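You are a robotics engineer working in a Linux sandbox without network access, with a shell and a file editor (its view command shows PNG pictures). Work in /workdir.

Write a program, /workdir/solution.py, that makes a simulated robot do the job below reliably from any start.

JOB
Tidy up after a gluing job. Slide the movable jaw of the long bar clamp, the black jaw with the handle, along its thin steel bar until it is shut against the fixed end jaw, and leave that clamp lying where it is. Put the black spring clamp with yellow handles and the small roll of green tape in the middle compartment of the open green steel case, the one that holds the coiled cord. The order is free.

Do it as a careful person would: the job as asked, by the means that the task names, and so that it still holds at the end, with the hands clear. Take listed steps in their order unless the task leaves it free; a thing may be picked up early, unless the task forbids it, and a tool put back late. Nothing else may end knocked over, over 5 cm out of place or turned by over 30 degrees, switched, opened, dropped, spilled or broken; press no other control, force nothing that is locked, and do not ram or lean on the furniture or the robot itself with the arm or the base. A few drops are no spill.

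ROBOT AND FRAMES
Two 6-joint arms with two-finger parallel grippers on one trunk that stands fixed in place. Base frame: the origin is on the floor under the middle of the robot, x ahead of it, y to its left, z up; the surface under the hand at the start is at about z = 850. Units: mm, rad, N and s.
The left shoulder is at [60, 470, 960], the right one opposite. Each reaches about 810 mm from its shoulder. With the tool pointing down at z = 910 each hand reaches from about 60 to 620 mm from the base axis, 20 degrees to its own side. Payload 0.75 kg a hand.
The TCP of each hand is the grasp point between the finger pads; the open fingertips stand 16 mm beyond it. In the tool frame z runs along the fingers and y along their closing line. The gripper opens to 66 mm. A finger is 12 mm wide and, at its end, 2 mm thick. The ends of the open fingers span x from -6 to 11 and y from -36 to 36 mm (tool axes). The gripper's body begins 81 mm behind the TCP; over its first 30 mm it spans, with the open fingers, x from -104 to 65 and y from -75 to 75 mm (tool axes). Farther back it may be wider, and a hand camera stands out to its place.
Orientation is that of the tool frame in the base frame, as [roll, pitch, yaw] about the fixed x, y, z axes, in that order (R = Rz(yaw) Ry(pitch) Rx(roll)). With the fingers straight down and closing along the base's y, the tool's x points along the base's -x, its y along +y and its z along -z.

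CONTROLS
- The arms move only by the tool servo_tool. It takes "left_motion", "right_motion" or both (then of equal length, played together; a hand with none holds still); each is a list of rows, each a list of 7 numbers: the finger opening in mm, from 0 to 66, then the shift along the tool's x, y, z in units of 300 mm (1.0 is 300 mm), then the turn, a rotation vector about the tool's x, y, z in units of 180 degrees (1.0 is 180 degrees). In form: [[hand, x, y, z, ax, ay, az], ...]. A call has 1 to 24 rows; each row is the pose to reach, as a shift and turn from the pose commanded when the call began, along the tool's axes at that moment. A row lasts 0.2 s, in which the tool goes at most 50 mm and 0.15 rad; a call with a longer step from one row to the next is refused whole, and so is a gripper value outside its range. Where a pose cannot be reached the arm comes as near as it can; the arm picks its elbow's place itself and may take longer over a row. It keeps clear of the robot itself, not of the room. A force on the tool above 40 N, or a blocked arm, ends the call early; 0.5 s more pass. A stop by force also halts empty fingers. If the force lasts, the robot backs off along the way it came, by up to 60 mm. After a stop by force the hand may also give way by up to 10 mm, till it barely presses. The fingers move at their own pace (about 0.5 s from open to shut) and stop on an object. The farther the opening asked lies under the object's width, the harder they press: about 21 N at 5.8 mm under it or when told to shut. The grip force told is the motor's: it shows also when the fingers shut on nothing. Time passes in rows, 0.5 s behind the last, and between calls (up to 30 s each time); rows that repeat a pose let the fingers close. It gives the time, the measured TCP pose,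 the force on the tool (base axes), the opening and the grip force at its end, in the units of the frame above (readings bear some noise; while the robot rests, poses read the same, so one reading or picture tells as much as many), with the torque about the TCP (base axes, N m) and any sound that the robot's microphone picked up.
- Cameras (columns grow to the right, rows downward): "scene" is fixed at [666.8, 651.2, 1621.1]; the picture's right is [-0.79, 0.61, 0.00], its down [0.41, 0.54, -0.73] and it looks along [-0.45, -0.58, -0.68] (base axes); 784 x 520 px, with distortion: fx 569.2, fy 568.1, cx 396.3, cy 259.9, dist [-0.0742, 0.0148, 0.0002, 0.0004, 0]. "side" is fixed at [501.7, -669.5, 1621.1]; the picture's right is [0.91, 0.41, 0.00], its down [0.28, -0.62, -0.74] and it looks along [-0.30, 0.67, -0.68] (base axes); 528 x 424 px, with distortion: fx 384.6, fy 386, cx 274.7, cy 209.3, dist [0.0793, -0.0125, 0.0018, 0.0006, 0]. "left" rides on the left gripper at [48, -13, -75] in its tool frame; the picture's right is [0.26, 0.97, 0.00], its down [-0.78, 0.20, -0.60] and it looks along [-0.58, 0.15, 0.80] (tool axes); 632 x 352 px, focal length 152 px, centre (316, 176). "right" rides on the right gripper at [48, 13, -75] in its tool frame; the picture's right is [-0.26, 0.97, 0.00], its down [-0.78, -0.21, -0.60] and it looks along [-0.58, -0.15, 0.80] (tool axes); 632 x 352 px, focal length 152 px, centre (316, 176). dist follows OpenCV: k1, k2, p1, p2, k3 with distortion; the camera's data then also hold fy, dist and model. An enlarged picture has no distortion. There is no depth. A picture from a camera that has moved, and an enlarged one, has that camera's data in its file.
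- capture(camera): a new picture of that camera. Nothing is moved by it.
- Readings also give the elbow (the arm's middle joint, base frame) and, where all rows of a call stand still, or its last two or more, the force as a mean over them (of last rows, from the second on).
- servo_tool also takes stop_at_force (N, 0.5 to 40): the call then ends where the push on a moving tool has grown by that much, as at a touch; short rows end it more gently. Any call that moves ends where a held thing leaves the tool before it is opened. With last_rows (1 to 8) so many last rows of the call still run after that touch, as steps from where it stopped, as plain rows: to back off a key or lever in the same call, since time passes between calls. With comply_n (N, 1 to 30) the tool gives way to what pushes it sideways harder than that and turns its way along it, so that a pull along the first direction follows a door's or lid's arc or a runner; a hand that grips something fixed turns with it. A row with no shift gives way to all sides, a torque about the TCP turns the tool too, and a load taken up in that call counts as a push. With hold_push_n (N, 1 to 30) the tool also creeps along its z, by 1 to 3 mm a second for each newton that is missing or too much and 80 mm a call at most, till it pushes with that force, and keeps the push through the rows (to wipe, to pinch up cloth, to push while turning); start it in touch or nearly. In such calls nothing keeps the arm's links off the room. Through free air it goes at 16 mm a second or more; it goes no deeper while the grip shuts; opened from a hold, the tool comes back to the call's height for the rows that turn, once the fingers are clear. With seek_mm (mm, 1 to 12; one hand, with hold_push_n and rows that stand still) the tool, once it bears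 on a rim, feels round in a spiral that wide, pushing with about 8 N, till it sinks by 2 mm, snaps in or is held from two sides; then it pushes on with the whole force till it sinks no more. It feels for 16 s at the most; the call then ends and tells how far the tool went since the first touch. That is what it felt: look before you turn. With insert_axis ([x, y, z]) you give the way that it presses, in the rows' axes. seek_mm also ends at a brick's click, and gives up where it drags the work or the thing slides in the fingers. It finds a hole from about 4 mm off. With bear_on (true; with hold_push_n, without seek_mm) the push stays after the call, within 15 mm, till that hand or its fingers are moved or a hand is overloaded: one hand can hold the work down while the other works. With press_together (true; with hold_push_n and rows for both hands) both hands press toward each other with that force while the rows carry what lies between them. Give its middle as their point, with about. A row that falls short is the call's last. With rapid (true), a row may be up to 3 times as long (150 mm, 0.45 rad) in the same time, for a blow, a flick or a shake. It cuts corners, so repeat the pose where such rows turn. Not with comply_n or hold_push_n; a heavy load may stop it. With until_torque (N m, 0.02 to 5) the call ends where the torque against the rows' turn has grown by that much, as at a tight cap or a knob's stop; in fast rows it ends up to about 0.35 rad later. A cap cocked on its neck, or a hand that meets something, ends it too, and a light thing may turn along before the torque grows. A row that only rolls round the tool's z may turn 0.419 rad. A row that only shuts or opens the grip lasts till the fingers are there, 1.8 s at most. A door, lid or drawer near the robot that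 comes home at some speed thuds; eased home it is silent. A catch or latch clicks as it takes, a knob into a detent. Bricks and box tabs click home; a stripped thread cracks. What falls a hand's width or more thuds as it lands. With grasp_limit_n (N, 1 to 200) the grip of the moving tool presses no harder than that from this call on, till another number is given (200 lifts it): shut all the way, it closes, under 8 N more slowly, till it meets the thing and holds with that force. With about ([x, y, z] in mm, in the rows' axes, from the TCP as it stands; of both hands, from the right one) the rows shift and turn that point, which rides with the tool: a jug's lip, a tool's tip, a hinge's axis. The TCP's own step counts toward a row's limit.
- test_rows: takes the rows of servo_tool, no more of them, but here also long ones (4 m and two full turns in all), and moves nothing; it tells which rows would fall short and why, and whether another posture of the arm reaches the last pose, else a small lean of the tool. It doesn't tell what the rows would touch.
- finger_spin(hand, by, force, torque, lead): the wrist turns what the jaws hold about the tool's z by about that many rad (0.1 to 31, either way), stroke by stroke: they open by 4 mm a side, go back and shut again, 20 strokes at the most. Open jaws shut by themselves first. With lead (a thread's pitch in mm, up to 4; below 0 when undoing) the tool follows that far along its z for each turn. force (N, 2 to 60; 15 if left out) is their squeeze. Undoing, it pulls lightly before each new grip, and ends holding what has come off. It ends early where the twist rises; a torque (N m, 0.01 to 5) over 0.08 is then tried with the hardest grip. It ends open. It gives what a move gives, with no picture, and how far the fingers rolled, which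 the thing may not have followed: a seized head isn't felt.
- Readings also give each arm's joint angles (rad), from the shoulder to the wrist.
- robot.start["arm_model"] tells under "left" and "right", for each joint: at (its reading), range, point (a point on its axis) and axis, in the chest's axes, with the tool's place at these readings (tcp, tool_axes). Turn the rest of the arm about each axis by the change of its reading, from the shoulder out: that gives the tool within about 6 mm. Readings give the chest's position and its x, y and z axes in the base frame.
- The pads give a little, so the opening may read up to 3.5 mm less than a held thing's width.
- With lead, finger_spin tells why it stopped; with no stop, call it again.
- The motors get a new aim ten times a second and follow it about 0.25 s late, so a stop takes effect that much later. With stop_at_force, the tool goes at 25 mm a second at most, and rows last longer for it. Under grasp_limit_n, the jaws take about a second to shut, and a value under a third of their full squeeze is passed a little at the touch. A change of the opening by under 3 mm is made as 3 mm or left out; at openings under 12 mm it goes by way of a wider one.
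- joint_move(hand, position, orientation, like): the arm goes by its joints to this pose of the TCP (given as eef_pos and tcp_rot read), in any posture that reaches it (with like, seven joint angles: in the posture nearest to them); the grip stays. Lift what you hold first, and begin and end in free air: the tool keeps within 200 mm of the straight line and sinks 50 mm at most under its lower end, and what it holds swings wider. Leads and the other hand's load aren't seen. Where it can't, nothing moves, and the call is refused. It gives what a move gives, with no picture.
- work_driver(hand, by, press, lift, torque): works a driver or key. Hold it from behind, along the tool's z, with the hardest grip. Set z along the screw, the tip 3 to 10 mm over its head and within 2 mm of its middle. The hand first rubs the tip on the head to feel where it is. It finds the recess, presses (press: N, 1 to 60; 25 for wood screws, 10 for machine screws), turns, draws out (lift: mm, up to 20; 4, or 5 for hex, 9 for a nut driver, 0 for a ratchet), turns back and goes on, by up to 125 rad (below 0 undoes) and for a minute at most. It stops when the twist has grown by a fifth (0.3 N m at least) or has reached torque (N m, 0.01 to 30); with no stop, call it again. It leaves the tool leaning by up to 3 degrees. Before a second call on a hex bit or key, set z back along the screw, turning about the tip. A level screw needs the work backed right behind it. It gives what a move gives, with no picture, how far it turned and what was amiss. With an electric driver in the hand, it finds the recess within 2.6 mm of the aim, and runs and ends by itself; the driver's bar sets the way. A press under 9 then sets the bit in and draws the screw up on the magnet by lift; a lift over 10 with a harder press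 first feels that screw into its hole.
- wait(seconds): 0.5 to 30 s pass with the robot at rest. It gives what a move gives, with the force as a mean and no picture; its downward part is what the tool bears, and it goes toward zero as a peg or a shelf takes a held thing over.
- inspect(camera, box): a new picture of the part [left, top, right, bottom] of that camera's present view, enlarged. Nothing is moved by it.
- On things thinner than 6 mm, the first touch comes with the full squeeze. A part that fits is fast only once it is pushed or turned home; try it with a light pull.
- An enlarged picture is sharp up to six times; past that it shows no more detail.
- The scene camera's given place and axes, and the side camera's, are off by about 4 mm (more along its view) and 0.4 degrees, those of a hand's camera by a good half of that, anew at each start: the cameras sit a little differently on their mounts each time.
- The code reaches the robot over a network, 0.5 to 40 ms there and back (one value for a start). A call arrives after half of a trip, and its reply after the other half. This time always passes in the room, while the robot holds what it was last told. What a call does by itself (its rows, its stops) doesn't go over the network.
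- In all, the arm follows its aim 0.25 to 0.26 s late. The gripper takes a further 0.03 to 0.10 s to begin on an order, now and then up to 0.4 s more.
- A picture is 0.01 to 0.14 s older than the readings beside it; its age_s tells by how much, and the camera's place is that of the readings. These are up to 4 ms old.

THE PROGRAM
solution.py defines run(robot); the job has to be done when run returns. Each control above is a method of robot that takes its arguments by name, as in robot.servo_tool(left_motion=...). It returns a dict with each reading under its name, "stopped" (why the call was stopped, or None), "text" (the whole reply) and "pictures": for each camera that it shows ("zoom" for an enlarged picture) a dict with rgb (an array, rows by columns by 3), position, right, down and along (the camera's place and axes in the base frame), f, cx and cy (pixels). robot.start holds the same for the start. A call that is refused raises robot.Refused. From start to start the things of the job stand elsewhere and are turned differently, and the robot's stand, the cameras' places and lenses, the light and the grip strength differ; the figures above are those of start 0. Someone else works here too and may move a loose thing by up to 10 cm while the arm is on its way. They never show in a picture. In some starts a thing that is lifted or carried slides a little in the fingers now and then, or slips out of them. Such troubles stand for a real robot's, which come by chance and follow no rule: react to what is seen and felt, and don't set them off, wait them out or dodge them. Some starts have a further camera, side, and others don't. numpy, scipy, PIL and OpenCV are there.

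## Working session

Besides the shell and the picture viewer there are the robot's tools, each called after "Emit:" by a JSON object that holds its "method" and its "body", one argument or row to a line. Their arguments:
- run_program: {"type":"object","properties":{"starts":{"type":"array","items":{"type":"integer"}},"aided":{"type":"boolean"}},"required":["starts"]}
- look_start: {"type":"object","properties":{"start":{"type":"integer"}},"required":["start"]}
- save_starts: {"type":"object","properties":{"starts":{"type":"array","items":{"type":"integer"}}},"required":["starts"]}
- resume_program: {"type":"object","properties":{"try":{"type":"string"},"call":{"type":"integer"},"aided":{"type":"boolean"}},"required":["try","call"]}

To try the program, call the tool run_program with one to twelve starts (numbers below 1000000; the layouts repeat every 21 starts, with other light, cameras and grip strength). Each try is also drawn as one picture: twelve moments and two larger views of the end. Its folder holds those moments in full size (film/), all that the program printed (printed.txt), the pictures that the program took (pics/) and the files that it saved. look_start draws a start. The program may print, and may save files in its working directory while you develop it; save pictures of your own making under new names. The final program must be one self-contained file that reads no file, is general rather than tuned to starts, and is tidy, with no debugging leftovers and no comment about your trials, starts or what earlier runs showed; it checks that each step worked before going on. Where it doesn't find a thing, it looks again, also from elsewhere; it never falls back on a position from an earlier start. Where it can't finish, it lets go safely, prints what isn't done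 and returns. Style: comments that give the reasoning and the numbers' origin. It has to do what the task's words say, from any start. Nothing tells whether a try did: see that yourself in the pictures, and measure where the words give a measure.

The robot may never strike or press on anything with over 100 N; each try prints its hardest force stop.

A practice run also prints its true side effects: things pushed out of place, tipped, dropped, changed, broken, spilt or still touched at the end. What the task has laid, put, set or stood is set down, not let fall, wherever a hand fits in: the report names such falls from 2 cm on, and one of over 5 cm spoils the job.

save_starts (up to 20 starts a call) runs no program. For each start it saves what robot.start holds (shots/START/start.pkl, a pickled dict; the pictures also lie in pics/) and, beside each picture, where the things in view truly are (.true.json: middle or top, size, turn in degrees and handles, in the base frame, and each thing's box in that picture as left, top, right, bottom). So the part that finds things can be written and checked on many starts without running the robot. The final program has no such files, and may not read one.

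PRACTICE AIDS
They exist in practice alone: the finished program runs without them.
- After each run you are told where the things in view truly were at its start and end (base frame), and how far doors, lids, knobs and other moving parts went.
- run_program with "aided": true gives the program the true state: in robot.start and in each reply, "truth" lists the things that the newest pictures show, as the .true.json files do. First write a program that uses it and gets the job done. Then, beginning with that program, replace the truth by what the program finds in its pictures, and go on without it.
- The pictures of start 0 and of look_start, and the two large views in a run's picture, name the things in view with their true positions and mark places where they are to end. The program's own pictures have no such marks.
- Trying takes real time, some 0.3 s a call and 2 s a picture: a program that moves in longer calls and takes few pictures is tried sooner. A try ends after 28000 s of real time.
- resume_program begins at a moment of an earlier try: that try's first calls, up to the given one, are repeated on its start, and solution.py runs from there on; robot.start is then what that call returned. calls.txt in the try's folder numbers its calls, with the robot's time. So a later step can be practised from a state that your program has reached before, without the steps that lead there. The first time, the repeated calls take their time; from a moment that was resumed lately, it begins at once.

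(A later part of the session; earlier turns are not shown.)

```bash
cd /workdir; ls; ls runs runs/010_start1; wc -l src/*.py; cat runs/010_start1/log.txt | head -250
```

```text
__pycache__
build.sh
dev
pics
runs
shots
solution.py
src
start0
runs:
003_start0
004_start0
005_start11
006_start0
007_start3
010_start1

runs/010_start1:
calls.txt
film
film.png
log.txt
pics
printed.txt
solution.py
views.pkl
   91 src/a_head.py
  479 src/b_see.py
  226 src/c_hand.py
  136 src/d_plan.py
  353 src/e_job.py
   84 src/z_debug.py
 1369 total
mv l t=2.0 by [-139.   121.   -28.6] to [[ 130.  230. 1100.] yaw -0 lean [ 0. -0.]] err [ 0.7 -3.9 -0.1] 0.4d F [  3.9 -10.4   7.6] w 65.9 q7 1.29 st 425   
mv l t=2.7 by [-0.7  3.9  0.1] to [[ 130.  230. 1100.] yaw -0 lean [ 0. -0.]] err [-1.1  0.1 -0.7] 0.3d F [  2.4 -11.4   6.9] w 65.9 q7 1.29 st 422   
mv r t=4.3 by [-137.8 -119.5  -28.6] to [[ 130. -230. 1100.] yaw -0 lean [ 0. -0.]] err [ 2.4 -0.5  0.1] 0.7d F [ 4.7 11.4  7.9] w 65.9 q7 1.28 st 423   
  * find_case  -> S(P(416.0,386.5,-0.4d,g0.0,z850) m=0.79 sh=1.00) 2.7s
  * find_clamp  -> S(P(350.6,-426.5,0.0d,g136.4,z850) m=1.07 sh=1.00) 0.9s
  * find_loose  tape -> S(P(393.5,58.5,0.0d,g0.0,z850) m=0.88 sh=1.00) 0.0s
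  * find_loose  spring clamp -> S(P(543.5,74.0,285.4d,g0.0,z850) m=0.60 sh=1.00) 0.8s
  * plan tape -> left G([[-17.6 -14.8  22. ] yaw -50 lean [ 0. -0.]] o34 w16) P(366.3,428.9,139.6d,g0.0,z866) 0.2s
    truth insulating tap centre=[387.0, 68.0, 859.0] size=[62.0, 62.0, 19.0] yaw=145.0 tilt=0 | spring clamp centre=[558.0, 96.0, 862.0] size=[152.0, 43.0, 23.0] yaw=-74.0 tilt=2 | bar clamp centre=[308.0, -234.0, 864.0] size=[97.0, 28.0, 428.0] yaw=0.0 tilt=90 | bar clamp jaw centre=[330.0, -249.0, 864.0] now=100.0 | box charger pl centre=[445.0, 355.0, 871.0] size=[34.0, 36.0, 43.0] yaw=-174.0 tilt=90
mv l t=12.5 by [ 247.2 -186.6 -149.2] to [[375.9  43.7 950. ] yaw -50 lean [ 0. -0.]] err [-1.6  4.2  2.8] 0.9d F [-13.9  17.   -5.2] w 33.9 q7 0.06 st 559   
mv l t=13.3 by [ 1.6 -4.2 -2.8] to [[375.9  43.7 950. ] yaw -50 lean [ 0. -0.]] err [ 1.9 -0.2  0.8] 0.3d F [-14.8  20.   -6. ] w 33.9 q7 0.05 st 564   
look l #0 fix=True d [11.6  0.8 -2.1] [2.9 1.8 1.3] off [ 6.3  9.8 -2.1] tw [0.2 3.4 1.3]
  * fit P(393.5,58.5,0.0d,g0.0,z850) -> S(P(394.0,58.0,0.0d,g0.0,z850) m=0.94 sh=0.99)
mv l t=14.6 by [-13.   -1.  -43.7] to [[376.4  43.3 905. ] yaw -50 lean [ 0. -0.]] err [  0.2   0.9 -18.9] 2.4d F [ 14.1 -20.   -2.1] w 33.9 q7 0.05 st 536   
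mv l t=15.4 by [-0.2 -0.9 18.9] to [[376.4  43.3 905. ] yaw -50 lean [ 0. -0.]] err [ 0.  -0.5  1.7] 0.1d F [ 14.5 -19.6  -0.7] w 33.9 q7 0.05 st 535   
look l #1 fix=True d [ 0.6  0.7 -2.1] [0.2 0.1 0.2] off [ 6.1 10.7 -4.2] tw [0.3 3.6 1.5]
  * fit P(394.0,58.0,0.0d,g0.0,z850) -> S(P(393.6,58.0,0.0d,g0.0,z850) m=0.95 sh=0.85)
mv l t=17.8 by [ -1.1  -0.2 -32.6] to [[375.9  43.3 872. ] yaw -50 lean [ 0. -0.]] err [ 1.3 -2.8 16.6] 1.8d F [ 6.4 -6.7  3.2] w 33.9 q7 0.05 st 526   
mv l t=19.0 by [ -1.3   2.8 -16.6] to [[375.9  43.3 872. ] yaw -50 lean [ 0. -0.]] err [-0.4 -1.7  6.5] 0.9d F [-0.8  1.6  4.3] w 33.9 q7 0.05 st 525   
mv l t=19.8 by [ 0.4  1.7 -6.5] to [[375.9  43.3 872. ] yaw -50 lean [ 0. -0.]] err [-0.4  0.3 -1.4] 0.4d F [-4.7  9.1  2. ] w 33.9 q7 0.05 st 525   
grip l 0.0 -> 13.4 32.5 [[375.6  43.7 870.4] yaw -50 lean [ 0.3 -0. ]]
  * take left G([[-17.6 -14.8  22. ] yaw -50 lean [ 0. -0.]] o34 w16) P(393.6,58.0,0.0d,g0.0,z850) -> None 0.0s
    truth insulating tap centre=[384.0, 72.0, 860.0] size=[62.0, 62.0, 19.0] yaw=154.0 tilt=0 | spring clamp centre=[558.0, 96.0, 862.0] size=[152.0, 43.0, 23.0] yaw=-74.0 tilt=2 | bar clamp centre=[308.0, -234.0, 864.0] size=[97.0, 28.0, 428.0] yaw=0.0 tilt=90 | bar clamp jaw centre=[330.0, -249.0, 864.0] now=100.0 | box charger pl centre=[445.0, 355.0, 871.0] size=[34.0, 36.0, 43.0] yaw=-174.0 tilt=90
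  * pick left tape G([[-17.6 -14.8  22. ] yaw -50 lean [ 0. -0.]] o34 w16) -> G([[-18.  -14.3  20.4] yaw -50 lean [ 0.3 -0. ]] o34 w16) 1.0s
    truth insulating tap centre=[384.0, 72.0, 860.0] size=[62.0, 62.0, 19.0] yaw=154.0 tilt=0 | spring clamp centre=[558.0, 96.0, 862.0] size=[152.0, 43.0, 23.0] yaw=-74.0 tilt=2 | bar clamp centre=[308.0, -234.0, 864.0] size=[97.0, 28.0, 428.0] yaw=0.0 tilt=90 | bar clamp jaw centre=[330.0, -249.0, 864.0] now=100.0 | box charger pl centre=[445.0, 355.0, 871.0] size=[34.0, 36.0, 43.0] yaw=-174.0 tilt=90
mv l t=22.5 by [  0.   0. 120.] to [[375.6  43.7 990.4] yaw -50 lean [ 0.3 -0. ]] err [ -0.7   1.6 -26.3] 2.8d F [ 2.1 -1.1 -8.2] w 13.4 q7 0.06 st 561   
mv l t=23.5 by [ 0.7 -1.6 26.3] to [[375.6  43.7 990.4] yaw -50 lean [ 0.3 -0. ]] err [ 1.4 -1.6 -0.7] 0.3d F [ 1.4 -1.7 -8. ] w 13.4 q7 0.05 st 566   
mv l t=28.8 by [ 12.3 386.1  -1.3] to [[389.3 428.2 988.4] yaw 90 lean [-0.2  0.2]] err [ 1.4 -2.4  1.7] 2.6d F [14.5 -2.3  0.8] w 13.4 q7 1.65 st 391   
look l #2 fix=False d [0. 0. 0.] [0. 0. 0.] off [ 6.1 10.7 -4.2] tw [0.3 3.6 1.5]
  * fit P(367.7,426.7,139.1d,g0.0,z970) -> S(P(367.7,421.7,139.1d,g0.0,z970) m=0.88 sh=0.68)
mv l t=32.5 by [ -1.4   7.4 -73.7] to [[389.3 433.2 916.4] yaw 90 lean [-2.7 -0. ]] err [ 1.7  0.4 12.4] 1.6d F [-0.3 -0.2  6.6] w 13.4 q7 1.62 st 352   
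mv l t=33.5 by [ -1.7  -0.4 -12.4] to [[389.3 433.2 916.4] yaw 90 lean [-2.7 -0. ]] err [-1.1  0.7 -0.2] 0.7d F [ 0.5 -0.2  7.3] w 13.4 q7 1.62 st 348   
mv l t=35.2 by [  1.1  -0.7 -29.8] to [[389.3 433.2 886.4] yaw 90 lean [-2.7 -0. ]] err [ 0.  -0.  -0.4] 0.1d F [1.4 1.1 9.1] w 13.4 q7 1.61 st 338   
grip l 25.4 -> 25.4 0.1 [[389.1 433.2 885.1] yaw 90 lean [-2.6  0.1]]
mv l t=37.5 by [ 0.1 -0.  43. ] to [[389.2 433.2 928.1] yaw 90 lean [-2.6  0.1]] err [ -3.9  -0.2 -15. ] 2.2d F [  1.3   0.4 -10. ] w 25.4 q7 1.62 st 353   
mv l t=38.5 by [ 3.9  0.2 15. ] to [[389.2 433.2 928.1] yaw 90 lean [-2.6  0.1]] err [ 0.6 -0.2 -0.2] 0.5d F [ 2.3  1.3 -9.4] w 25.4 q7 1.63 st 358   
  * release left -> None 0.0s
    truth insulating tap centre=[358.0, 423.0, 875.0] size=[62.0, 62.0, 19.0] yaw=-68.0 tilt=15 | spring clamp centre=[558.0, 96.0, 862.0] size=[152.0, 43.0, 23.0] yaw=-74.0 tilt=2 | bar clamp centre=[308.0, -234.0, 864.0] size=[97.0, 28.0, 428.0] yaw=0.0 tilt=90 | bar clamp jaw centre=[330.0, -249.0, 864.0] now=100.0 | box charger pl centre=[445.0, 355.0, 871.0] size=[34.0, 36.0, 43.0] yaw=-174.0 tilt=90
  * put left tape G([[-18.  -14.3  20.4] yaw -50 lean [ 0.3 -0. ]] o34 w16) P(366.3,428.9,139.6d,g0.0,z866) -> None 0.2s
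    truth insulating tap centre=[358.0, 423.0, 875.0] size=[62.0, 62.0, 19.0] yaw=-68.0 tilt=15 | spring clamp centre=[558.0, 96.0, 862.0] size=[152.0, 43.0, 23.0] yaw=-74.0 tilt=2 | bar clamp centre=[308.0, -234.0, 864.0] size=[97.0, 28.0, 428.0] yaw=0.0 tilt=90 | bar clamp jaw centre=[330.0, -249.0, 864.0] now=100.0 | box charger pl centre=[445.0, 355.0, 871.0] size=[34.0, 36.0, 43.0] yaw=-174.0 tilt=90
mv l t=42.2 by [ 11.9 -50.7 142.1] to [[ 401.7  382.4 1070. ] yaw -14 lean [ 0. -0.]] err [-0.8  0.   7.4] 1.5d F [-6.6  2.9 -8.6] w 65.4 q7 0.01 st 459   
mv l t=43.0 by [ 0.8 -0.  -7.4] to [[ 401.7  382.4 1070. ] yaw -14 lean [ 0. -0.]] err [-1.1 -0.7  5.7] 0.9d F [-10.8   1.9  -6.5] w 65.4 q7 -0.00 st 460   
mv l t=43.7 by [ 1.1  0.7 -5.7] to [[ 401.7  382.4 1070. ] yaw -14 lean [ 0. -0.]] err [ 0.3 -0.4  1.6] 0.4d F [-2.9  1.3  1.8] w 65.4 q7 -0.00 st 460   
look l #3 fix=True d [  1.9 -16.5   0.1] [-0.6  0.4 -0.3] off [12.5 -4.6 -4. ] tw [-0.4  3.9  1.1]
  * is_stowed tape -> True 0.3s
    truth insulating tap centre=[358.0, 423.0, 875.0] size=[62.0, 62.0, 19.0] yaw=-68.0 tilt=15 | spring clamp centre=[558.0, 96.0, 862.0] size=[152.0, 43.0, 23.0] yaw=-74.0 tilt=2 | bar clamp centre=[308.0, -234.0, 864.0] size=[97.0, 28.0, 428.0] yaw=0.0 tilt=90 | bar clamp jaw centre=[330.0, -249.0, 864.0] now=100.0 | box charger pl centre=[445.0, 355.0, 871.0] size=[34.0, 36.0, 43.0] yaw=-174.0 tilt=90
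  * plan spring clamp -> left G([[11.6 -1.2 27.6] yaw -0 lean [  6.9 -11.5]] o66 w54) P(425.0,90.0,365.4d,g0.0,z850) 1.0s
    truth insulating tap centre=[358.0, 423.0, 875.0] size=[62.0, 62.0, 19.0] yaw=-68.0 tilt=15 | spring clamp centre=[558.0, 96.0, 862.0] size=[152.0, 43.0, 23.0] yaw=-74.0 tilt=2 | bar clamp centre=[308.0, -234.0, 864.0] size=[97.0, 28.0, 428.0] yaw=0.0 tilt=90 | bar clamp jaw centre=[330.0, -249.0, 864.0] now=100.0 | box charger pl centre=[445.0, 355.0, 871.0] size=[34.0, 36.0, 43.0] yaw=-174.0 tilt=90
mv l t=48.0 by [ 137.8 -304.1 -116.2] to [[541.7  61.4 955.6] yaw -75 lean [-10.7 -11.4]] err [ 0.7  5.4 -7. ] 1.0d F [-20.6  17.1  -5.6] w 65.4 q7 -0.63 st 582   
mv l t=48.7 by [-0.7 -5.4  7. ] to [[541.7  61.4 955.6] yaw -75 lean [-10.7 -11.4]] err [ 2.3 -1.2 -1.3] 0.1d F [ 3.6 -3.2  5.1] w 65.4 q7 -0.63 st 585   
look l #4 fix=True d [ 0.6 10.5 -1.3] [-0.2 -0.3  0. ] off [ 6.3  3.8 -5.3] tw [-0.3  3.5  1.2]
  * fit P(543.5,74.0,285.4d,g0.0,z850) -> S(P(543.5,73.5,285.4d,g0.0,z850) m=0.65 sh=0.63)
mv l t=50.1 by [ -2.9  -9.8 -42.5] to [[541.7  60.9 910.6] yaw -75 lean [-9.2 -9.7]] err [-0.2 -0.   6.4] 0.5d F [ 1.6 -0.3  4.7] w 65.4 q7 -0.62 st 586   
mv l t=50.8 by [ 0.2  0.  -6.4] to [[541.7  60.9 910.6] yaw -75 lean [-9.2 -9.7]] err [-0.3  0.1 -1.4] 0.3d F [-12.    9.9   0.5] w 65.4 q7 -0.62 st 586   
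look l #5 fix=True d [0.6 0.1 0.1] [-0.1 -0.2  0. ] off [ 6.7  4.3 -5.1] tw [-0.3  3.3  1.2]
  * fit P(543.5,73.5,285.4d,g0.0,z850) -> S(P(544.5,73.5,285.4d,g0.0,z850) m=0.70 sh=0.50)
mv l t=53.2 by [  4.5   0.9 -31.7] to [[546.5  62.  877.6] yaw -75 lean [-9.2 -9.7]] err [-1.1 -3.9  1.4] 0.2d F [-4.6  2.6  4.2] w 65.4 q7 -0.62 st 584   
mv l t=54.8 by [ 1.1  3.9 -1.4] to [[546.5  62.  877.6] yaw -75 lean [-9.2 -9.7]] err [-0.4 -0.6 -3.6] 0.5d F [-17.5  16.   -3.2] w 65.4 q7 -0.63 st 583 stopped in row 1 (left hand): the force on the tool changed by as much as was asked; the commanded pose now lies on the row's line, as far along as the tool got  
grip l 0.0 -> 55.8 32.8 [[546.9  61.1 873.7] yaw -74 lean [-9.4 -9.7]]
  * take left G([[11.6 -1.2 27.6] yaw -0 lean [  6.9 -11.5]] o66 w54) P(544.5,73.5,285.4d,g0.0,z850) -> None 0.0s
    truth insulating tap centre=[358.0, 423.0, 875.0] size=[62.0, 62.0, 19.0] yaw=-68.0 tilt=15 | spring clamp centre=[559.0, 95.0, 862.0] size=[152.0, 43.0, 23.0] yaw=-75.0 tilt=1 | bar clamp centre=[308.0, -234.0, 864.0] size=[97.0, 28.0, 428.0] yaw=0.0 tilt=90 | bar clamp jaw centre=[330.0, -249.0, 864.0] now=100.0 | box charger pl centre=[445.0, 355.0, 871.0] size=[34.0, 36.0, 43.0] yaw=-174.0 tilt=90
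  * pick left spring clamp G([[11.6 -1.2 27.6] yaw -0 lean [  6.9 -11.5]] o66 w54) -> G([[12.6 -1.  23.7] yaw 0 lean [  6.8 -11.6]] o66 w54) 1.0s
    truth insulating tap centre=[358.0, 423.0, 875.0] size=[62.0, 62.0, 19.0] yaw=-68.0 tilt=15 | spring clamp centre=[559.0, 95.0, 862.0] size=[152.0, 43.0, 23.0] yaw=-75.0 tilt=1 | bar clamp centre=[308.0, -234.0, 864.0] size=[97.0, 28.0, 428.0] yaw=0.0 tilt=90 | bar clamp jaw centre=[330.0, -249.0, 864.0] now=100.0 | box charger pl centre=[445.0, 355.0, 871.0] size=[34.0, 36.0, 43.0] yaw=-174.0 tilt=90
mv l t=57.7 by [  0.   0. 135.] to [[ 546.9   61.1 1008.7] yaw -75 lean [-16.8 -18.4]] err [ -0.2  -0.6 -27.2] 2.7d F [ 1.3 -1.9 -9.6] w 55.8 q7 -0.63 st 582   
mv l t=58.6 by [ 0.2  0.6 27.2] to [[ 546.9   61.1 1008.7] yaw -75 lean [-16.8 -18.4]] err [-1.4 -0.4  4.2] 0.5d F [ 14.3 -13.8  -0.4] w 55.8 q7 -0.64 st 582   
mv l t=61.6 by [-107.9   29.5   -4.2] to [[ 437.6   90.2 1008.7] yaw 6 lean [  7.9 -10.9]] err [3.2 0.1 2.4] 1.0d F [ 18.9 -21.9   2.8] w 55.8 q7 0.95 st 568   
mv l t=63.0 by [ -3.2  -0.1 -82.4] to [[437.6  90.2 928.7] yaw 6 lean [  7.9 -10.9]] err [-1.2  1.8 11.7] 0.9d F [  9.  -11.2   2.7] w 55.8 q7 1.02 st 538   
mv l t=63.8 by [  1.2  -1.8 -11.7] to [[437.6  90.2 928.7] yaw 6 lean [  7.9 -10.9]] err [-1.5 -0.4  9.9] 0.8d F [-14.1  16.6  -4.9] w 55.8 q7 1.02 st 539   
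mv l t=64.5 by [ 1.5  0.4 -9.9] to [[437.6  90.2 928.7] yaw 6 lean [  7.9 -10.9]] err [-0.1 -1.7  0.1] 0.1d F [-13.3  15.1  -3.5] w 55.8 q7 1.02 st 540   
look l #6 fix=True d [3.7 3.2 2.7] [ 0.6 -0.9  0.8] off [ 7.   9.2 -2.4] tw [0.7 3.1 2. ]
  * fit P(428.6,91.4,6.3d,g0.0,z908) -> S(P(428.1,89.8,7.1d,g0.0,z908) m=0.64 sh=0.31)
mv l t=66.6 by [ -3.1  -0.2 -27.8] to [[438.2  91.5 903.7] yaw 5 lean [  8.2 -11.8]] err [2.5 0.7 2.6] 0.6d F [ 2.6 -2.9  3.8] w 55.8 q7 1.02 st 529   
mv l t=67.3 by [-2.5 -0.7 -2.6] to [[438.2  91.5 903.7] yaw 5 lean [  8.2 -11.8]] err [0.5 0.5 0.3] 0.0d F [-4.4  8.3  0.3] w 55.8 q7 1.02 st 529   
mv l t=69.0 by [ -0.5  -0.5 -30.3] to [[438.2  91.5 873.7] yaw 5 lean [  8.2 -11.8]] err [-1.4 -1.5  1.3] 0.2d F [ 3.1 -2.1  7.2] w 55.8 q7 1.03 st 523   
mv l t=69.8 by [ 1.4  1.5 -1.3] to [[438.2  91.5 873.7] yaw 5 lean [  8.2 -11.8]] err [-1.  -1.4  0.2] 0.4d F [ 4.2 -6.9  9.7] w 55.8 q7 1.04 st 522   
grip l 67.8 -> 65.8 0.0 [[437.   90.3 872.7] yaw 4 lean [  8.4 -12.1]]
mv l t=72.1 by [ 0.5 -5.6 43. ] to [[437.5  84.7 915.7] yaw 4 lean [  8.4 -12.1]] err [  1.1   3.1 -14. ] 1.4d F [-5.2  8.4 -4.3] w 65.8 q7 1.01 st 536   
mv l t=72.8 by [-1.1 -3.1 14. ] to [[437.5  84.7 915.7] yaw 4 lean [  8.4 -12.1]] err [ -1.1  -0.1 -11.9] 1.2d F [ 1.8 -1.6 -8.1] w 65.8 q7 1.01 st 537   
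mv l t=73.5 by [ 1.1  0.1 11.9] to [[437.5  84.7 915.7] yaw 4 lean [  8.4 -12.1]] err [-0.1 -0.5 -0.1] 0.3d F [ 6.  -7.6 -5.6] w 65.8 q7 1.01 st 537   
  * release left -> None 0.0s
    truth insulating tap centre=[358.0, 423.0, 875.0] size=[62.0, 62.0, 19.0] yaw=-68.0 tilt=15 | spring clamp centre=[410.0, 123.0, 862.0] size=[152.0, 43.0, 23.0] yaw=4.0 tilt=2 | bar clamp centre=[308.0, -234.0, 864.0] size=[97.0, 28.0, 428.0] yaw=0.0 tilt=90 | bar clamp jaw centre=[330.0, -249.0, 864.0] now=100.0 | box charger pl centre=[445.0, 355.0, 871.0] size=[34.0, 36.0, 43.0] yaw=-174.0 tilt=90
  * put left spring clamp G([[12.6 -1.  23.7] yaw 0 lean [  6.8 -11.6]] o66 w54) P(425.0,90.0,365.4d,g0.0,z850) -> None 0.5s
    truth insulating tap centre=[358.0, 423.0, 875.0] size=[62.0, 62.0, 19.0] yaw=-68.0 tilt=15 | spring clamp centre=[410.0, 123.0, 862.0] size=[152.0, 43.0, 23.0] yaw=4.0 tilt=2 | bar clamp centre=[308.0, -234.0, 864.0] size=[97.0, 28.0, 428.0] yaw=0.0 tilt=90 | bar clamp jaw centre=[330.0, -249.0, 864.0] now=100.0 | box charger pl centre=[445.0, 355.0, 871.0] size=[34.0, 36.0, 43.0] yaw=-174.0 tilt=90
  * plan spring clamp -> left G([[10.  0. 22.] yaw 0 lean [-0. -0.]] o66 w54) P(371.8,366.9,-0.4d,g0.0,z864) 0.0s
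    truth insulating tap centre=[358.0, 423.0, 875.0] size=[62.0, 62.0, 19.0] yaw=-68.0 tilt=15 | spring clamp centre=[410.0, 123.0, 862.0] size=[152.0, 43.0, 23.0] yaw=4.0 tilt=2 | bar clamp centre=[308.0, -234.0, 864.0] size=[97.0, 28.0, 428.0] yaw=0.0 tilt=90 | bar clamp jaw centre=[330.0, -249.0, 864.0] now=100.0 | box charger pl centre=[445.0, 355.0, 871.0] size=[34.0, 36.0, 43.0] yaw=-174.0 tilt=90
mv l t=74.3 by [ 0.  0. 30.] to [[437.4  84.2 945.6] yaw 4 lean [  8.5 -12.2]] err [ 0.2  0.2 -0.9] 0.2d F [ 1.  -2.2 -7.9] w 65.8 q7 0.98 st 545   
mv l t=75.5 by [-2.6  6.6  5.3] to [[435.   90.9 950. ] yaw 5 lean [ 0. -0.]] err [-1.3 -1.4  3.6] 0.6d F [-2.1  0.6 -8.2] w 65.8 q7 0.86 st 550   
look l #7 fix=True d [-1.4 -1.6 -1.8] [ 0.2  0.3 -0.5] off [ 7.2  7.1 -4.2] tw [0.6 3.4 1.5]
< truncated lines 123-157 >
...[-2.1  0.3  0.6] 0.5d F [ 1.3 -6.3 -0.2] w 65.9 q7 1.25 st 412   
mv r t=105.9 by [212.8 -93.9 -93.4] to [[ 343.8 -326.6 1007. ] yaw 27 lean [ 0. -0.]] err [-4.  -0.2 -3.4] 0.5d F [-10.2  -5.1  -3.4] w 65.9 q7 0.00 st 398   
mv r t=106.7 by [4.  0.2 3.4] to [[ 343.8 -326.6 1007. ] yaw 27 lean [ 0. -0.]] err [ 2.1  1.  -0.2] 0.3d F [-11.3  -4.8  -6.3] w 65.9 q7 -0.01 st 404   
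look r #11 fix=True d [ 7.2 -6.4 -1.8] [-0.9 -0.8 -1.8] off [ 3.6 -9.  -1.8] tw [-1.1 -0.3 -1.8]
  * find_clamp  -> S(P(351.8,-424.6,0.2d,g133.2,z850) m=1.04 sh=0.86) 0.8s
  * sight_clamp  -> right 1.2s
    truth insulating tap centre=[357.0, 434.0, 871.0] size=[62.0, 62.0, 19.0] yaw=-72.0 tilt=7 | spring clamp centre=[358.0, 387.0, 884.0] size=[152.0, 43.0, 23.0] yaw=0.0 tilt=15 | bar clamp centre=[308.0, -234.0, 864.0] size=[97.0, 28.0, 428.0] yaw=0.0 tilt=90 | bar clamp jaw centre=[330.0, -249.0, 864.0] now=100.0 | box charger pl centre=[447.0, 355.0, 871.0] size=[34.0, 36.0, 43.0] yaw=1.0 tilt=90
mv l t=111.5 by [ 222.8 -284.2 -170.3] to [[350.7 -53.6 930.8] yaw -90 lean [-5.7 -0. ]] err [ 0.1 -2.6 10.1] 1.0d F [-14.4  23.1  -6.2] w 49.9 q7 -0.55 st 584   
mv l t=112.2 by [ -0.1   2.6 -10.1] to [[350.7 -53.6 930.8] yaw -90 lean [-5.7 -0. ]] err [-0.5 -1.7  1.2] 0.3d F [ 3.9 -7.2  6.6] w 49.9 q7 -0.55 st 583   
look l #12 fix=True d [11.  16.   1.3] [-0.3 -0.3 -0. ] off [ 4.2 11.7 -3.4] tw [-0.1  3.3  1.2]
mv l t=113.3 by [-10.6 -14.3 -27.5] to [[350.7 -53.6 905.8] yaw -90 lean [-5.7 -0. ]] err [ 1.7  4.6 -0.9] 0.6d F [-13.4  23.4  -2.1] w 49.9 q7 -0.54 st 584   
mv l t=114.1 by [-1.7 -4.6  0.9] to [[350.7 -53.6 905.8] yaw -90 lean [-5.7 -0. ]] err [ 0.8 -0.4 -0. ] 0.2d F [-13.8  26.7  -4.4] w 49.9 q7 -0.53 st 585   
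mv l t=115.9 by [ -0.8   0.4 -33. ] to [[350.7 -53.6 872.8] yaw -90 lean [-5.7 -0. ]] err [-0.3 -1.4  0.9] 0.4d F [ 3.8 -6.9  5.2] w 49.9 q7 -0.53 st 578   
grip l 0.0 -> 17.8 33.1 [[350.4 -55.  873.3] yaw -90 lean [-5.9 -0.5]]
  * take left G([[  0.  371.   22.8] yaw -90 lean [-5.7 -0. ]] o50 w19) P(351.8,-424.6,0.2d,g133.2,z850) -> None 0.0s
    truth insulating tap centre=[357.0, 434.0, 871.0] size=[62.0, 62.0, 19.0] yaw=-72.0 tilt=7 | spring clamp centre=[358.0, 387.0, 884.0] size=[152.0, 43.0, 23.0] yaw=0.0 tilt=15 | bar clamp centre=[308.0, -234.0, 864.0] size=[97.0, 28.0, 428.0] yaw=0.0 tilt=90 | bar clamp jaw centre=[331.0, -250.0, 864.0] now=100.0 | box charger pl centre=[447.0, 355.0, 871.0] size=[34.0, 36.0, 43.0] yaw=1.0 tilt=90
mv r t=118.4 by [-37.5 100.2 -76.2] to [[ 317.2 -231.5  930. ] yaw 0 lean [ 0. -0.]] err [ 1.5 -4.8  6.4] 0.6d F [1.8 0.5 5.6] w 0.0 q7 0.71 st 389   
mv r t=119.2 by [-1.5  4.8 -6.4] to [[ 317.2 -231.5  930. ] yaw 0 lean [ 0. -0.]] err [0.6 0.6 0.4] 0.2d F [ 0.4 -1.2  6.5] w 0.0 q7 0.72 st 389   
look r #13 fix=True d [-0.6 -2.8  1.4] [0.1 0.4 0.3] off [  1.2 -10.5  -0.4] tw [-0.8 -0.1 -1.5]
mv r t=120.3 by [  0.    2.1 -26.8] to [[ 317.2 -231.5  905. ] yaw 0 lean [ 0. -0.]] err [1.1 1.8 1.1] 0.4d F [1.7 1.2 6.7] w 0.0 q7 0.73 st 382   
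mv r t=121.0 by [-1.1 -1.8 -1.1] to [[ 317.2 -231.5  905. ] yaw 0 lean [ 0. -0.]] err [ 0.   0.9 -3.2] 0.4d F [3.3 3.  5.6] w 0.0 q7 0.73 st 379   
mv r t=122.6 by [ -0.   -0.9 -25.8] to [[ 317.2 -231.5  876. ] yaw 0 lean [ 0. -0.]] err [-0.7  2.   1.9] 0.4d F [1.2 1.  6.8] w 0.0 q7 0.74 st 369   
mv r t=123.3 by [ 0.7 -2.  -1.9] to [[ 317.2 -231.5  876. ] yaw 0 lean [ 0. -0.]] err [-1.   1.6  0. ] 0.3d F [1.8 2.3 6.8] w 0.0 q7 0.74 st 369   
mv r t=125.7 by [  1.1 -47.7  -0. ] to [[ 317.4 -277.6  876. ] yaw 0 lean [ 0. -0.]] err [-2.5  4.9 -6.3] 1.0d F [ 7.5 15.7  2.1] w 0.0 q7 0.62 st 342   oth [335.2 -59.4 876.9]
mv r t=126.7 by [-0. 12.  0.] to [[ 314.8 -260.7  869.7] yaw 1 lean [-0.   0.9]] err [ 0.1 -9.5  1.3] 0.8d F [-9.2 -9.5 -0.9] w 0.0 q7 0.65 st 344   
mv r t=127.5 by [-0.1  9.5 -1.3] to [[ 314.8 -260.7  869.7] yaw 1 lean [-0.   0.9]] err [ 1.   0.1 -0.4] 0.5d F [-9.5 -8.3  0.6] w 0.0 q7 0.66 st 350   
mv r t=128.4 by [ 0.  0. 50.] to [[ 315.8 -260.6  919.3] yaw 0 lean [-0.4  0.6]] err [  0.1   2.  -13.4] 1.8d F [ 1.8 -0.4 -9.1] w 0.0 q7 0.67 st 370   
mv r t=129.4 by [-0.1 -2.  13.4] to [[ 315.8 -260.6  919.3] yaw 0 lean [-0.4  0.6]] err [0.1 1.4 2.5] 0.5d F [ 5.8  4.2 -5.4] w 0.0 q7 0.66 st 370   
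grip l 29.8 -> 29.8 0.1 [[347.5 -56.  871.1] yaw -90 lean [-5.6 -0.1]]
mv l t=131.6 by [-0.1 -0.  43. ] to [[347.5 -56.  914.1] yaw -90 lean [-5.6 -0.1]] err [ 1.2 -1.4  0.6] 0.4d F [-14.   25.6  -4.5] w 29.8 q7 -0.52 st 588   
  * release left -> None 0.0s
    truth insulating tap centre=[357.0, 434.0, 871.0] size=[62.0, 62.0, 19.0] yaw=-72.0 tilt=7 | spring clamp centre=[358.0, 387.0, 884.0] size=[152.0, 43.0, 23.0] yaw=0.0 tilt=15 | bar clamp centre=[308.0, -237.0, 864.0] size=[97.0, 28.0, 428.0] yaw=1.0 tilt=90 | bar clamp jaw centre=[331.0, -280.0, 864.0] now=72.5 | box charger pl centre=[447.0, 355.0, 871.0] size=[34.0, 36.0, 43.0] yaw=1.0 tilt=90
  * slide_jaw right -> None 0.8s
    truth insulating tap centre=[357.0, 434.0, 871.0] size=[62.0, 62.0, 19.0] yaw=-72.0 tilt=7 | spring clamp centre=[358.0, 387.0, 884.0] size=[152.0, 43.0, 23.0] yaw=0.0 tilt=15 | bar clamp centre=[308.0, -237.0, 864.0] size=[97.0, 28.0, 428.0] yaw=1.0 tilt=90 | bar clamp jaw centre=[331.0, -280.0, 864.0] now=72.5 | box charger pl centre=[447.0, 355.0, 871.0] size=[34.0, 36.0, 43.0] yaw=1.0 tilt=90
mv l t=132.4 by [ 0.  0. 15.] to [[348.6 -57.4 929.7] yaw -90 lean [-7.9 -1.4]] err [  0.1   1.6 -25.1] 2.7d F [ 17.4 -31.6   1.4] w 29.8 q7 -0.52 st 586   
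mv l t=133.1 by [-0.1 -1.6 25.1] to [[348.6 -57.4 929.7] yaw -90 lean [-7.9 -1.4]] err [ 1.1  0.3 -0.1] 0.3d F [ 13.  -25.9   1. ] w 29.8 q7 -0.52 st 585   
mv l t=136.8 by [-219.7  287.1  170.4] to [[ 130.  230. 1100.] yaw -0 lean [ 0. -0.]] err [-2.1  3.4  7.8] 2.5d F [  4.2 -10.6   6.1] w 29.8 q7 1.32 st 415   
mv l t=137.5 by [ 2.1 -3.4 -7.8] to [[ 130.  230. 1100.] yaw -0 lean [ 0. -0.]] err [-2.2  3.9  4.1] 1.1d F [-1.8  3.3 -2.9] w 29.8 q7 1.32 st 415   
mv l t=138.3 by [ 2.2 -3.9 -4.1] to [[ 130.  230. 1100.] yaw -0 lean [ 0. -0.]] err [-0.7  0.8 -2.4] 0.5d F [-3.5  7.3 -4.1] w 29.8 q7 1.32 st 414   
mv r t=139.0 by [ 0.  0. 15.] to [[ 316.4 -259.3  938.7] yaw 1 lean [-0.   0.2]] err [-1.4 -0.8 -3.7] 0.5d F [  0.6   0.3 -10. ] w 65.4 q7 0.66 st 375   
mv r t=140.3 by [ 29.7 -66.3  72. ] to [[ 344.7 -326.4 1007. ] yaw 27 lean [ 0. -0.]] err [0.  0.5 2.3] 0.7d F [ 0.2  1.1 -8.9] w 65.4 q7 -0.01 st 404   
look r #14 fix=True d [ 1.2  3.6 -2.8] [-0.2 -0.1 -0.6] off [ 4.  -7.9 -3.1] tw [-1.  -0.2 -2.1]
  * find_clamp  -> S(P(355.0,-427.1,1.0d,g105.5,z850) m=1.08 sh=0.97) 0.7s
  * sight_clamp  -> right 1.2s
    truth insulating tap centre=[357.0, 434.0, 871.0] size=[62.0, 62.0, 19.0] yaw=-72.0 tilt=7 | spring clamp centre=[358.0, 387.0, 884.0] size=[152.0, 43.0, 23.0] yaw=0.0 tilt=15 | bar clamp centre=[308.0, -237.0, 864.0] size=[97.0, 28.0, 428.0] yaw=1.0 tilt=90 | bar clamp jaw centre=[331.0, -280.0, 864.0] now=72.5 | box charger pl centre=[447.0, 355.0, 871.0] size=[34.0, 36.0, 43.0] yaw=1.0 tilt=90
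mv l t=145.1 by [ 212.8 -286.8 -162.8] to [[342.1 -56.3 934.8] yaw -89 lean [-5.6 -8.7]] err [-0.8 -2.9 -2. ] 0.5d F [-12.3  24.1  -4.9] w 49.8 q7 -0.43 st 581   
mv l t=146.0 by [0.8 2.9 2. ] to [[342.1 -56.3 934.8] yaw -89 lean [-5.6 -8.7]] err [  0.   -1.4 -10.6] 1.0d F [  7.7 -18.1   4. ] w 49.8 q7 -0.44 st 579   
mv l t=146.8 by [-0.   1.4 10.6] to [[342.1 -56.3 934.8] yaw -89 lean [-5.6 -8.7]] err [  0.    0.3 -13.2] 1.5d F [ 13.8 -30.6   1.7] w 49.8 q7 -0.44 st 578   
look l #15 fix=True d [ 1.4  1.2 -0.5] [-0.  -0.2  0.4] off [ 3.7 13.5 -3.9] tw [0.  3.2 1.5]
mv l t=148.0 by [ -1.4  -1.5 -11.3] to [[342.1 -56.3 909.8] yaw -89 lean [-5.6 -8.7]] err [2.1 0.6 0.4] 0.3d F [ 13.8 -29.3   1. ] w 49.8 q7 -0.43 st 572   
mv l t=148.7 by [-2.1 -0.6 -0.4] to [[342.1 -56.3 909.8] yaw -89 lean [-5.6 -8.7]] err [ 0.1  0.5 -0.1] 0.4d F [ 13.8 -27.8   1.3] w 49.8 q7 -0.42 st 570   
mv l t=150.6 by [  4.9  -0.4 -32.9] to [[347.1 -56.2 876.8] yaw -89 lean [-5.6 -8.7]] err [-3.1 -4.7 24.7] 2.0d F [ 3.  -6.4  4.1] w 49.8 q7 -0.42 st 567   
mv l t=152.1 by [  3.1   4.7 -24.7] to [[347.1 -56.2 876.8] yaw -89 lean [-5.6 -8.7]] err [-0.4 -0.7  3.2] 0.7d F [ 0.6 -1.1  5.2] w 49.8 q7 -0.43 st 564   
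grip l 0.0 -> 18.2 32.7 [[347.  -56.2 878. ] yaw -89 lean [-6.  -8.7]]
  * take left G([[ -1.5 371.   26.8] yaw -90 lean [-5.7 -8.6]] o50 w19) P(355.0,-427.1,1.0d,g105.5,z850) -> None 0.0s
    truth insulating tap centre=[357.0, 434.0, 871.0] size=[62.0, 62.0, 19.0] yaw=-72.0 tilt=7 | spring clamp centre=[358.0, 387.0, 884.0] size=[152.0, 43.0, 23.0] yaw=0.0 tilt=15 | bar clamp centre=[309.0, -237.0, 864.0] size=[97.0, 28.0, 428.0] yaw=1.0 tilt=90 | bar clamp jaw centre=[332.0, -280.0, 864.0] now=72.5 | box charger pl centre=[447.0, 355.0, 871.0] size=[34.0, 36.0, 43.0] yaw=1.0 tilt=90
mv r t=155.0 by [-29.6  61.7 -81.5] to [[ 318.1 -262.2  930. ] yaw 1 lean [ 0. -0.]] err [ 1.9  1.8 10.4] 1.6d F [1.2 1.1 6.5] w 0.0 q7 0.63 st 373   
mv r t=155.7 by [ -1.9  -1.8 -10.4] to [[ 318.1 -262.2  930. ] yaw 1 lean [ 0. -0.]] err [-0.1  1.3 -0.7] 0.2d F [0.4 1.  6.5] w 0.0 q7 0.63 st 371   
look r #16 fix=True d [ 0.2 -2.6  2.4] [0.1 0.  0.6] off [  2.5 -10.   -0.7] tw [-0.9 -0.2 -1.4]
mv r t=157.0 by [ -0.1   1.3 -26.7] to [[ 318.1 -262.2  905. ] yaw 1 lean [ 0. -0.]] err [-0.1 -1.  -0.1] 0.2d F [ 3.5 -0.5  7.5] w 0.0 q7 0.65 st 360   
mv r t=158.7 by [  0.1   1.  -28.9] to [[ 318.1 -262.2  876. ] yaw 1 lean [ 0. -0.]] err [ 1.5  0.2 -0.1] 0.4d F [2.  0.7 7.3] w 0.0 q7 0.65 st 350   
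mv r t=160.7 by [ -0.8 -37.1   0.1] to [[ 318.8 -299.1  876. ] yaw 1 lean [ 0. -0.]] err [-2.1  8.1 -5.8] 1.0d F [11.  16.2  1.6] w 0.0 q7 0.55 st 333   oth [330.9 -60.6 881.6]
mv r t=163.2 by [  2.7 -45.    5.8] to [[ 319.4 -335.9  876. ] yaw 1 lean [ 0. -0.]] err [-0.8 -2.5 -3.2] 0.5d F [12.8 11.7 -5.6] w 0.0 q7 0.43 st 311   oth [330.7 -60.9 881.5]
mv r t=165.1 by [  1.5 -34.3   3.2] to [[ 320.1 -372.7  876. ] yaw 1 lean [ 0. -0.]] err [0.8 0.6 2.3] 0.1d F [12.  11.5 -6. ] w 0.0 q7 0.33 st 301   oth [331.1 -60.7 881.3]
mv r t=165.8 by [-0.8 -5.6 -2.3] to [[ 320.1 -377.7  876. ] yaw 1 lean [ 0. -0.]] err [-0.3  0.9  2.4] 0.3d F [11.6 13.1  1.9] w 0.0 q7 0.31 st 298   oth [331.  -60.7 881.2]
mv r t=166.6 by [ 0.3 -5.9 -2.4] to [[ 320.2 -382.7  876. ] yaw 1 lean [ 0. -0.]] err [0.9 1.4 2.3] 0.8d F [11.4 13.2  5.6] w 0.0 q7 0.29 st 297   oth [331.  -60.8 881.2]
mv r t=167.4 by [-0.8 -6.4 -2.3] to [[ 320.3 -387.7  876. ] yaw 1 lean [ 0. -0.]] err [1.9 2.2 2.4] 0.7d F [ 5.8 12.7  8.6] w 0.0 q7 0.28 st 296   oth [331.  -60.8 881.1]
mv r t=168.2 by [-1.8 -7.2 -2.4] to [[ 320.4 -392.7  876. ] yaw 1 lean [ 0. -0.]] err [2.5 4.3 2.5] 0.9d F [ 3.7 16.9 10.5] w 0.0 q7 0.26 st 296   oth [329.8 -62.  881. ]
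mv r t=169.2 by [-0.2 12.   0. ] to [[ 322.7 -376.4  878.5] yaw 1 lean [ 0.4 -0.7]] err [ -1.  -11.3  -1.6] 1.4d F [-0.9 -1.4  4.9] w 0.0 q7 0.30 st 296   
mv r t=170.1 by [ 1.  11.3  1.6] to [[ 322.7 -376.4  878.5] yaw 1 lean [ 0.4 -0.7]] err [-4.9 -4.1 -5.4] 1.5d F [-11.3  -4.2  -0.5] w 0.0 q7 0.30 st 296   
mv r t=170.9 by [4.9 4.1 5.4] to [[ 322.7 -376.4  878.5] yaw 1 lean [ 0.4 -0.7]] err [-0.7 -0.1 -2.3] 0.6d F [-6.5 -3.1 -3.3] w 0.0 q7 0.30 st 300   
mv r t=171.8 by [ 0.  0. 50.] to [[ 322.  -376.5  926.2] yaw 1 lean [ 0.2 -0.1]] err [ 0.2  1.9 -6.4] 0.6d F [ 0.7 -1.2 -9.9] w 0.0 q7 0.30 st 322   
grip l 30.1 -> 30.1 0.0 [[346.6 -57.  876.4] yaw -89 lean [-5.9 -8.5]]
mv l t=174.1 by [-6.4 -0.2 43. ] to [[340.2 -57.1 919.4] yaw -89 lean [-5.9 -8.5]] err [  3.    4.  -22.4] 2.2d F [-0.5  3.2 -8.4] w 30.1 q7 -0.43 st 572   
mv l t=175.0 by [-3.  -4.  22.4] to [[340.2 -57.1 919.4] yaw -89 lean [-5.9 -8.5]] err [ 0.6  1.  -5.5] 0.7d F [  6.7 -12.4  -4.8] w 30.1 q7 -0.43 st 573   
  * release left -> None 0.0s
    truth insulating tap centre=[357.0, 434.0, 871.0] size=[62.0, 62.0, 19.0] yaw=-72.0 tilt=7 | spring clamp centre=[358.0, 387.0, 884.0] size=[152.0, 43.0, 23.0] yaw=0.0 tilt=15 | bar clamp centre=[312.0, -240.0, 860.0] size=[97.0, 28.0, 428.0] yaw=2.0 tilt=88 | bar clamp jaw centre=[340.0, -389.0, 864.0] now=-35.0 | box charger pl centre=[447.0, 355.0, 871.0] size=[34.0, 36.0, 43.0] yaw=1.0 tilt=90
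  * slide_jaw right -> None 0.9s
    truth insulating tap centre=[357.0, 434.0, 871.0] size=[62.0, 62.0, 19.0] yaw=-72.0 tilt=7 | spring clamp centre=[358.0, 387.0, 884.0] size=[152.0, 43.0, 23.0] yaw=0.0 tilt=15 | bar clamp centre=[312.0, -240.0, 860.0] size=[97.0, 28.0, 428.0] yaw=2.0 tilt=88 | bar clamp jaw centre=[340.0, -389.0, 864.0] now=-35.0 | box charger pl centre=[447.0, 355.0, 871.0] size=[34.0, 36.0, 43.0] yaw=1.0 tilt=90
mv l t=175.8 by [ 0.  0. 15.] to [[340.8 -56.2 928.9] yaw -89 lean [-5.2 -8.4]] err [-0.1 -0.1  0.3] 0.3d F [-0.1  0.4 -7.1] w 30.1 q7 -0.43 st 577   
mv l t=179.3 by [-210.7  286.3  170.8] to [[ 130.  230. 1100.] yaw -0 lean [ 0. -0.]] err [0.9 0.8 7. ] 2.5d F [  3.3 -10.6   5.7] w 30.1 q7 1.31 st 417   
mv l t=180.1 by [-0.9 -0.8 -7. ] to [[ 130.  230. 1100.] yaw -0 lean [ 0. -0.]] err [-2.5  4.2  6.2] 1.3d F [0.5 0.8 1.6] w 30.1 q7 1.32 st 416   
mv l t=180.8 by [ 2.5 -4.2 -6.2] to [[ 130.  230. 1100.] yaw -0 lean [ 0. -0.]] err [-1.9  1.4  0.5] 0.1d F [-1.3  1.2  4.2] w 30.1 q7 1.32 st 416   
mv r t=182.1 by [ 0.  0. 15.] to [[ 323.4 -373.6  938.1] yaw 2 lean [0.4 0.2]] err [-2.  -0.1 -1.6] 0.3d F [  2.2   0.1 -10.9] w 65.9 q7 0.31 st 330   
mv r t=183.2 by [26.1 29.2 70.5] to [[ 347.6 -344.5 1007. ] yaw 24 lean [ 0. -0.]] err [-4.  -2.1  6.3] 1.6d F [-9.5 -5.4 -6.2] w 65.9 q7 0.00 st 395   
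mv r t=183.9 by [ 4.   2.1 -6.3] to [[ 347.6 -344.5 1007. ] yaw 24 lean [ 0. -0.]] err [1.5 0.7 1.4] 0.2d F [-11.4  -6.8  -6.3] w 65.9 q7 -0.01 st 400   
look r #17 fix=True d [ 1.1  1.8 -0.8] [-0.2 -0.2 -0.3] off [ 4.2 -8.8 -1.5] tw [-1.1 -0.3 -1.7]
  * find_clamp  -> S(P(361.9,-428.9,2.7d,g0.4,z850) m=1.24 sh=1.00) 0.7s
  * sight_clamp  -> right 1.2s
    truth insulating tap centre=[357.0, 434.0, 871.0] size=[62.0, 62.0, 19.0] yaw=-72.0 tilt=7 | spring clamp centre=[358.0, 387.0, 884.0] size=[152.0, 43.0, 23.0] yaw=0.0 tilt=15 | bar clamp centre=[312.0, -240.0, 860.0] size=[97.0, 28.0, 428.0] yaw=2.0 tilt=88 | bar clamp jaw centre=[340.0, -389.0, 864.0] now=-35.0 | box charger pl centre=[447.0, 355.0, 871.0] size=[34.0, 36.0, 43.0] yaw=1.0 tilt=90
mv r t=187.0 by [-220.2  111.9   92.4] to [[ 130. -230. 1100.] yaw -0 lean [ 0. -0.]] err [ 3.6 -0.2 -3.1] 0.9d F [-2.1 -8.1 -9. ] w 65.9 q7 1.26 st 420   
mv r t=187.8 by [-3.6  0.2  3.1] to [[ 130. -230. 1100.] yaw -0 lean [ 0. -0.]] err [ 0.2  0.8 -0.1] 0.3d F [ 0.1 -6.5 -9.5] w 65.9 q7 1.28 st 422   
END insulating tap centre=[357.0, 434.0, 871.0] size=[62.0, 62.0, 19.0] yaw=-72.0 tilt=7 | spring clamp centre=[358.0, 387.0, 884.0] size=[152.0, 43.0, 23.0] yaw=0.0 tilt=15 | bar clamp centre=[312.0, -240.0, 860.0] size=[97.0, 28.0, 428.0] yaw=2.0 tilt=88 | bar clamp jaw centre=[340.0, -389.0, 864.0] now=-35.0 | box charger pl centre=[447.0, 355.0, 871.0] size=[34.0, 36.0, 43.0] yaw=1.0 tilt=90
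```

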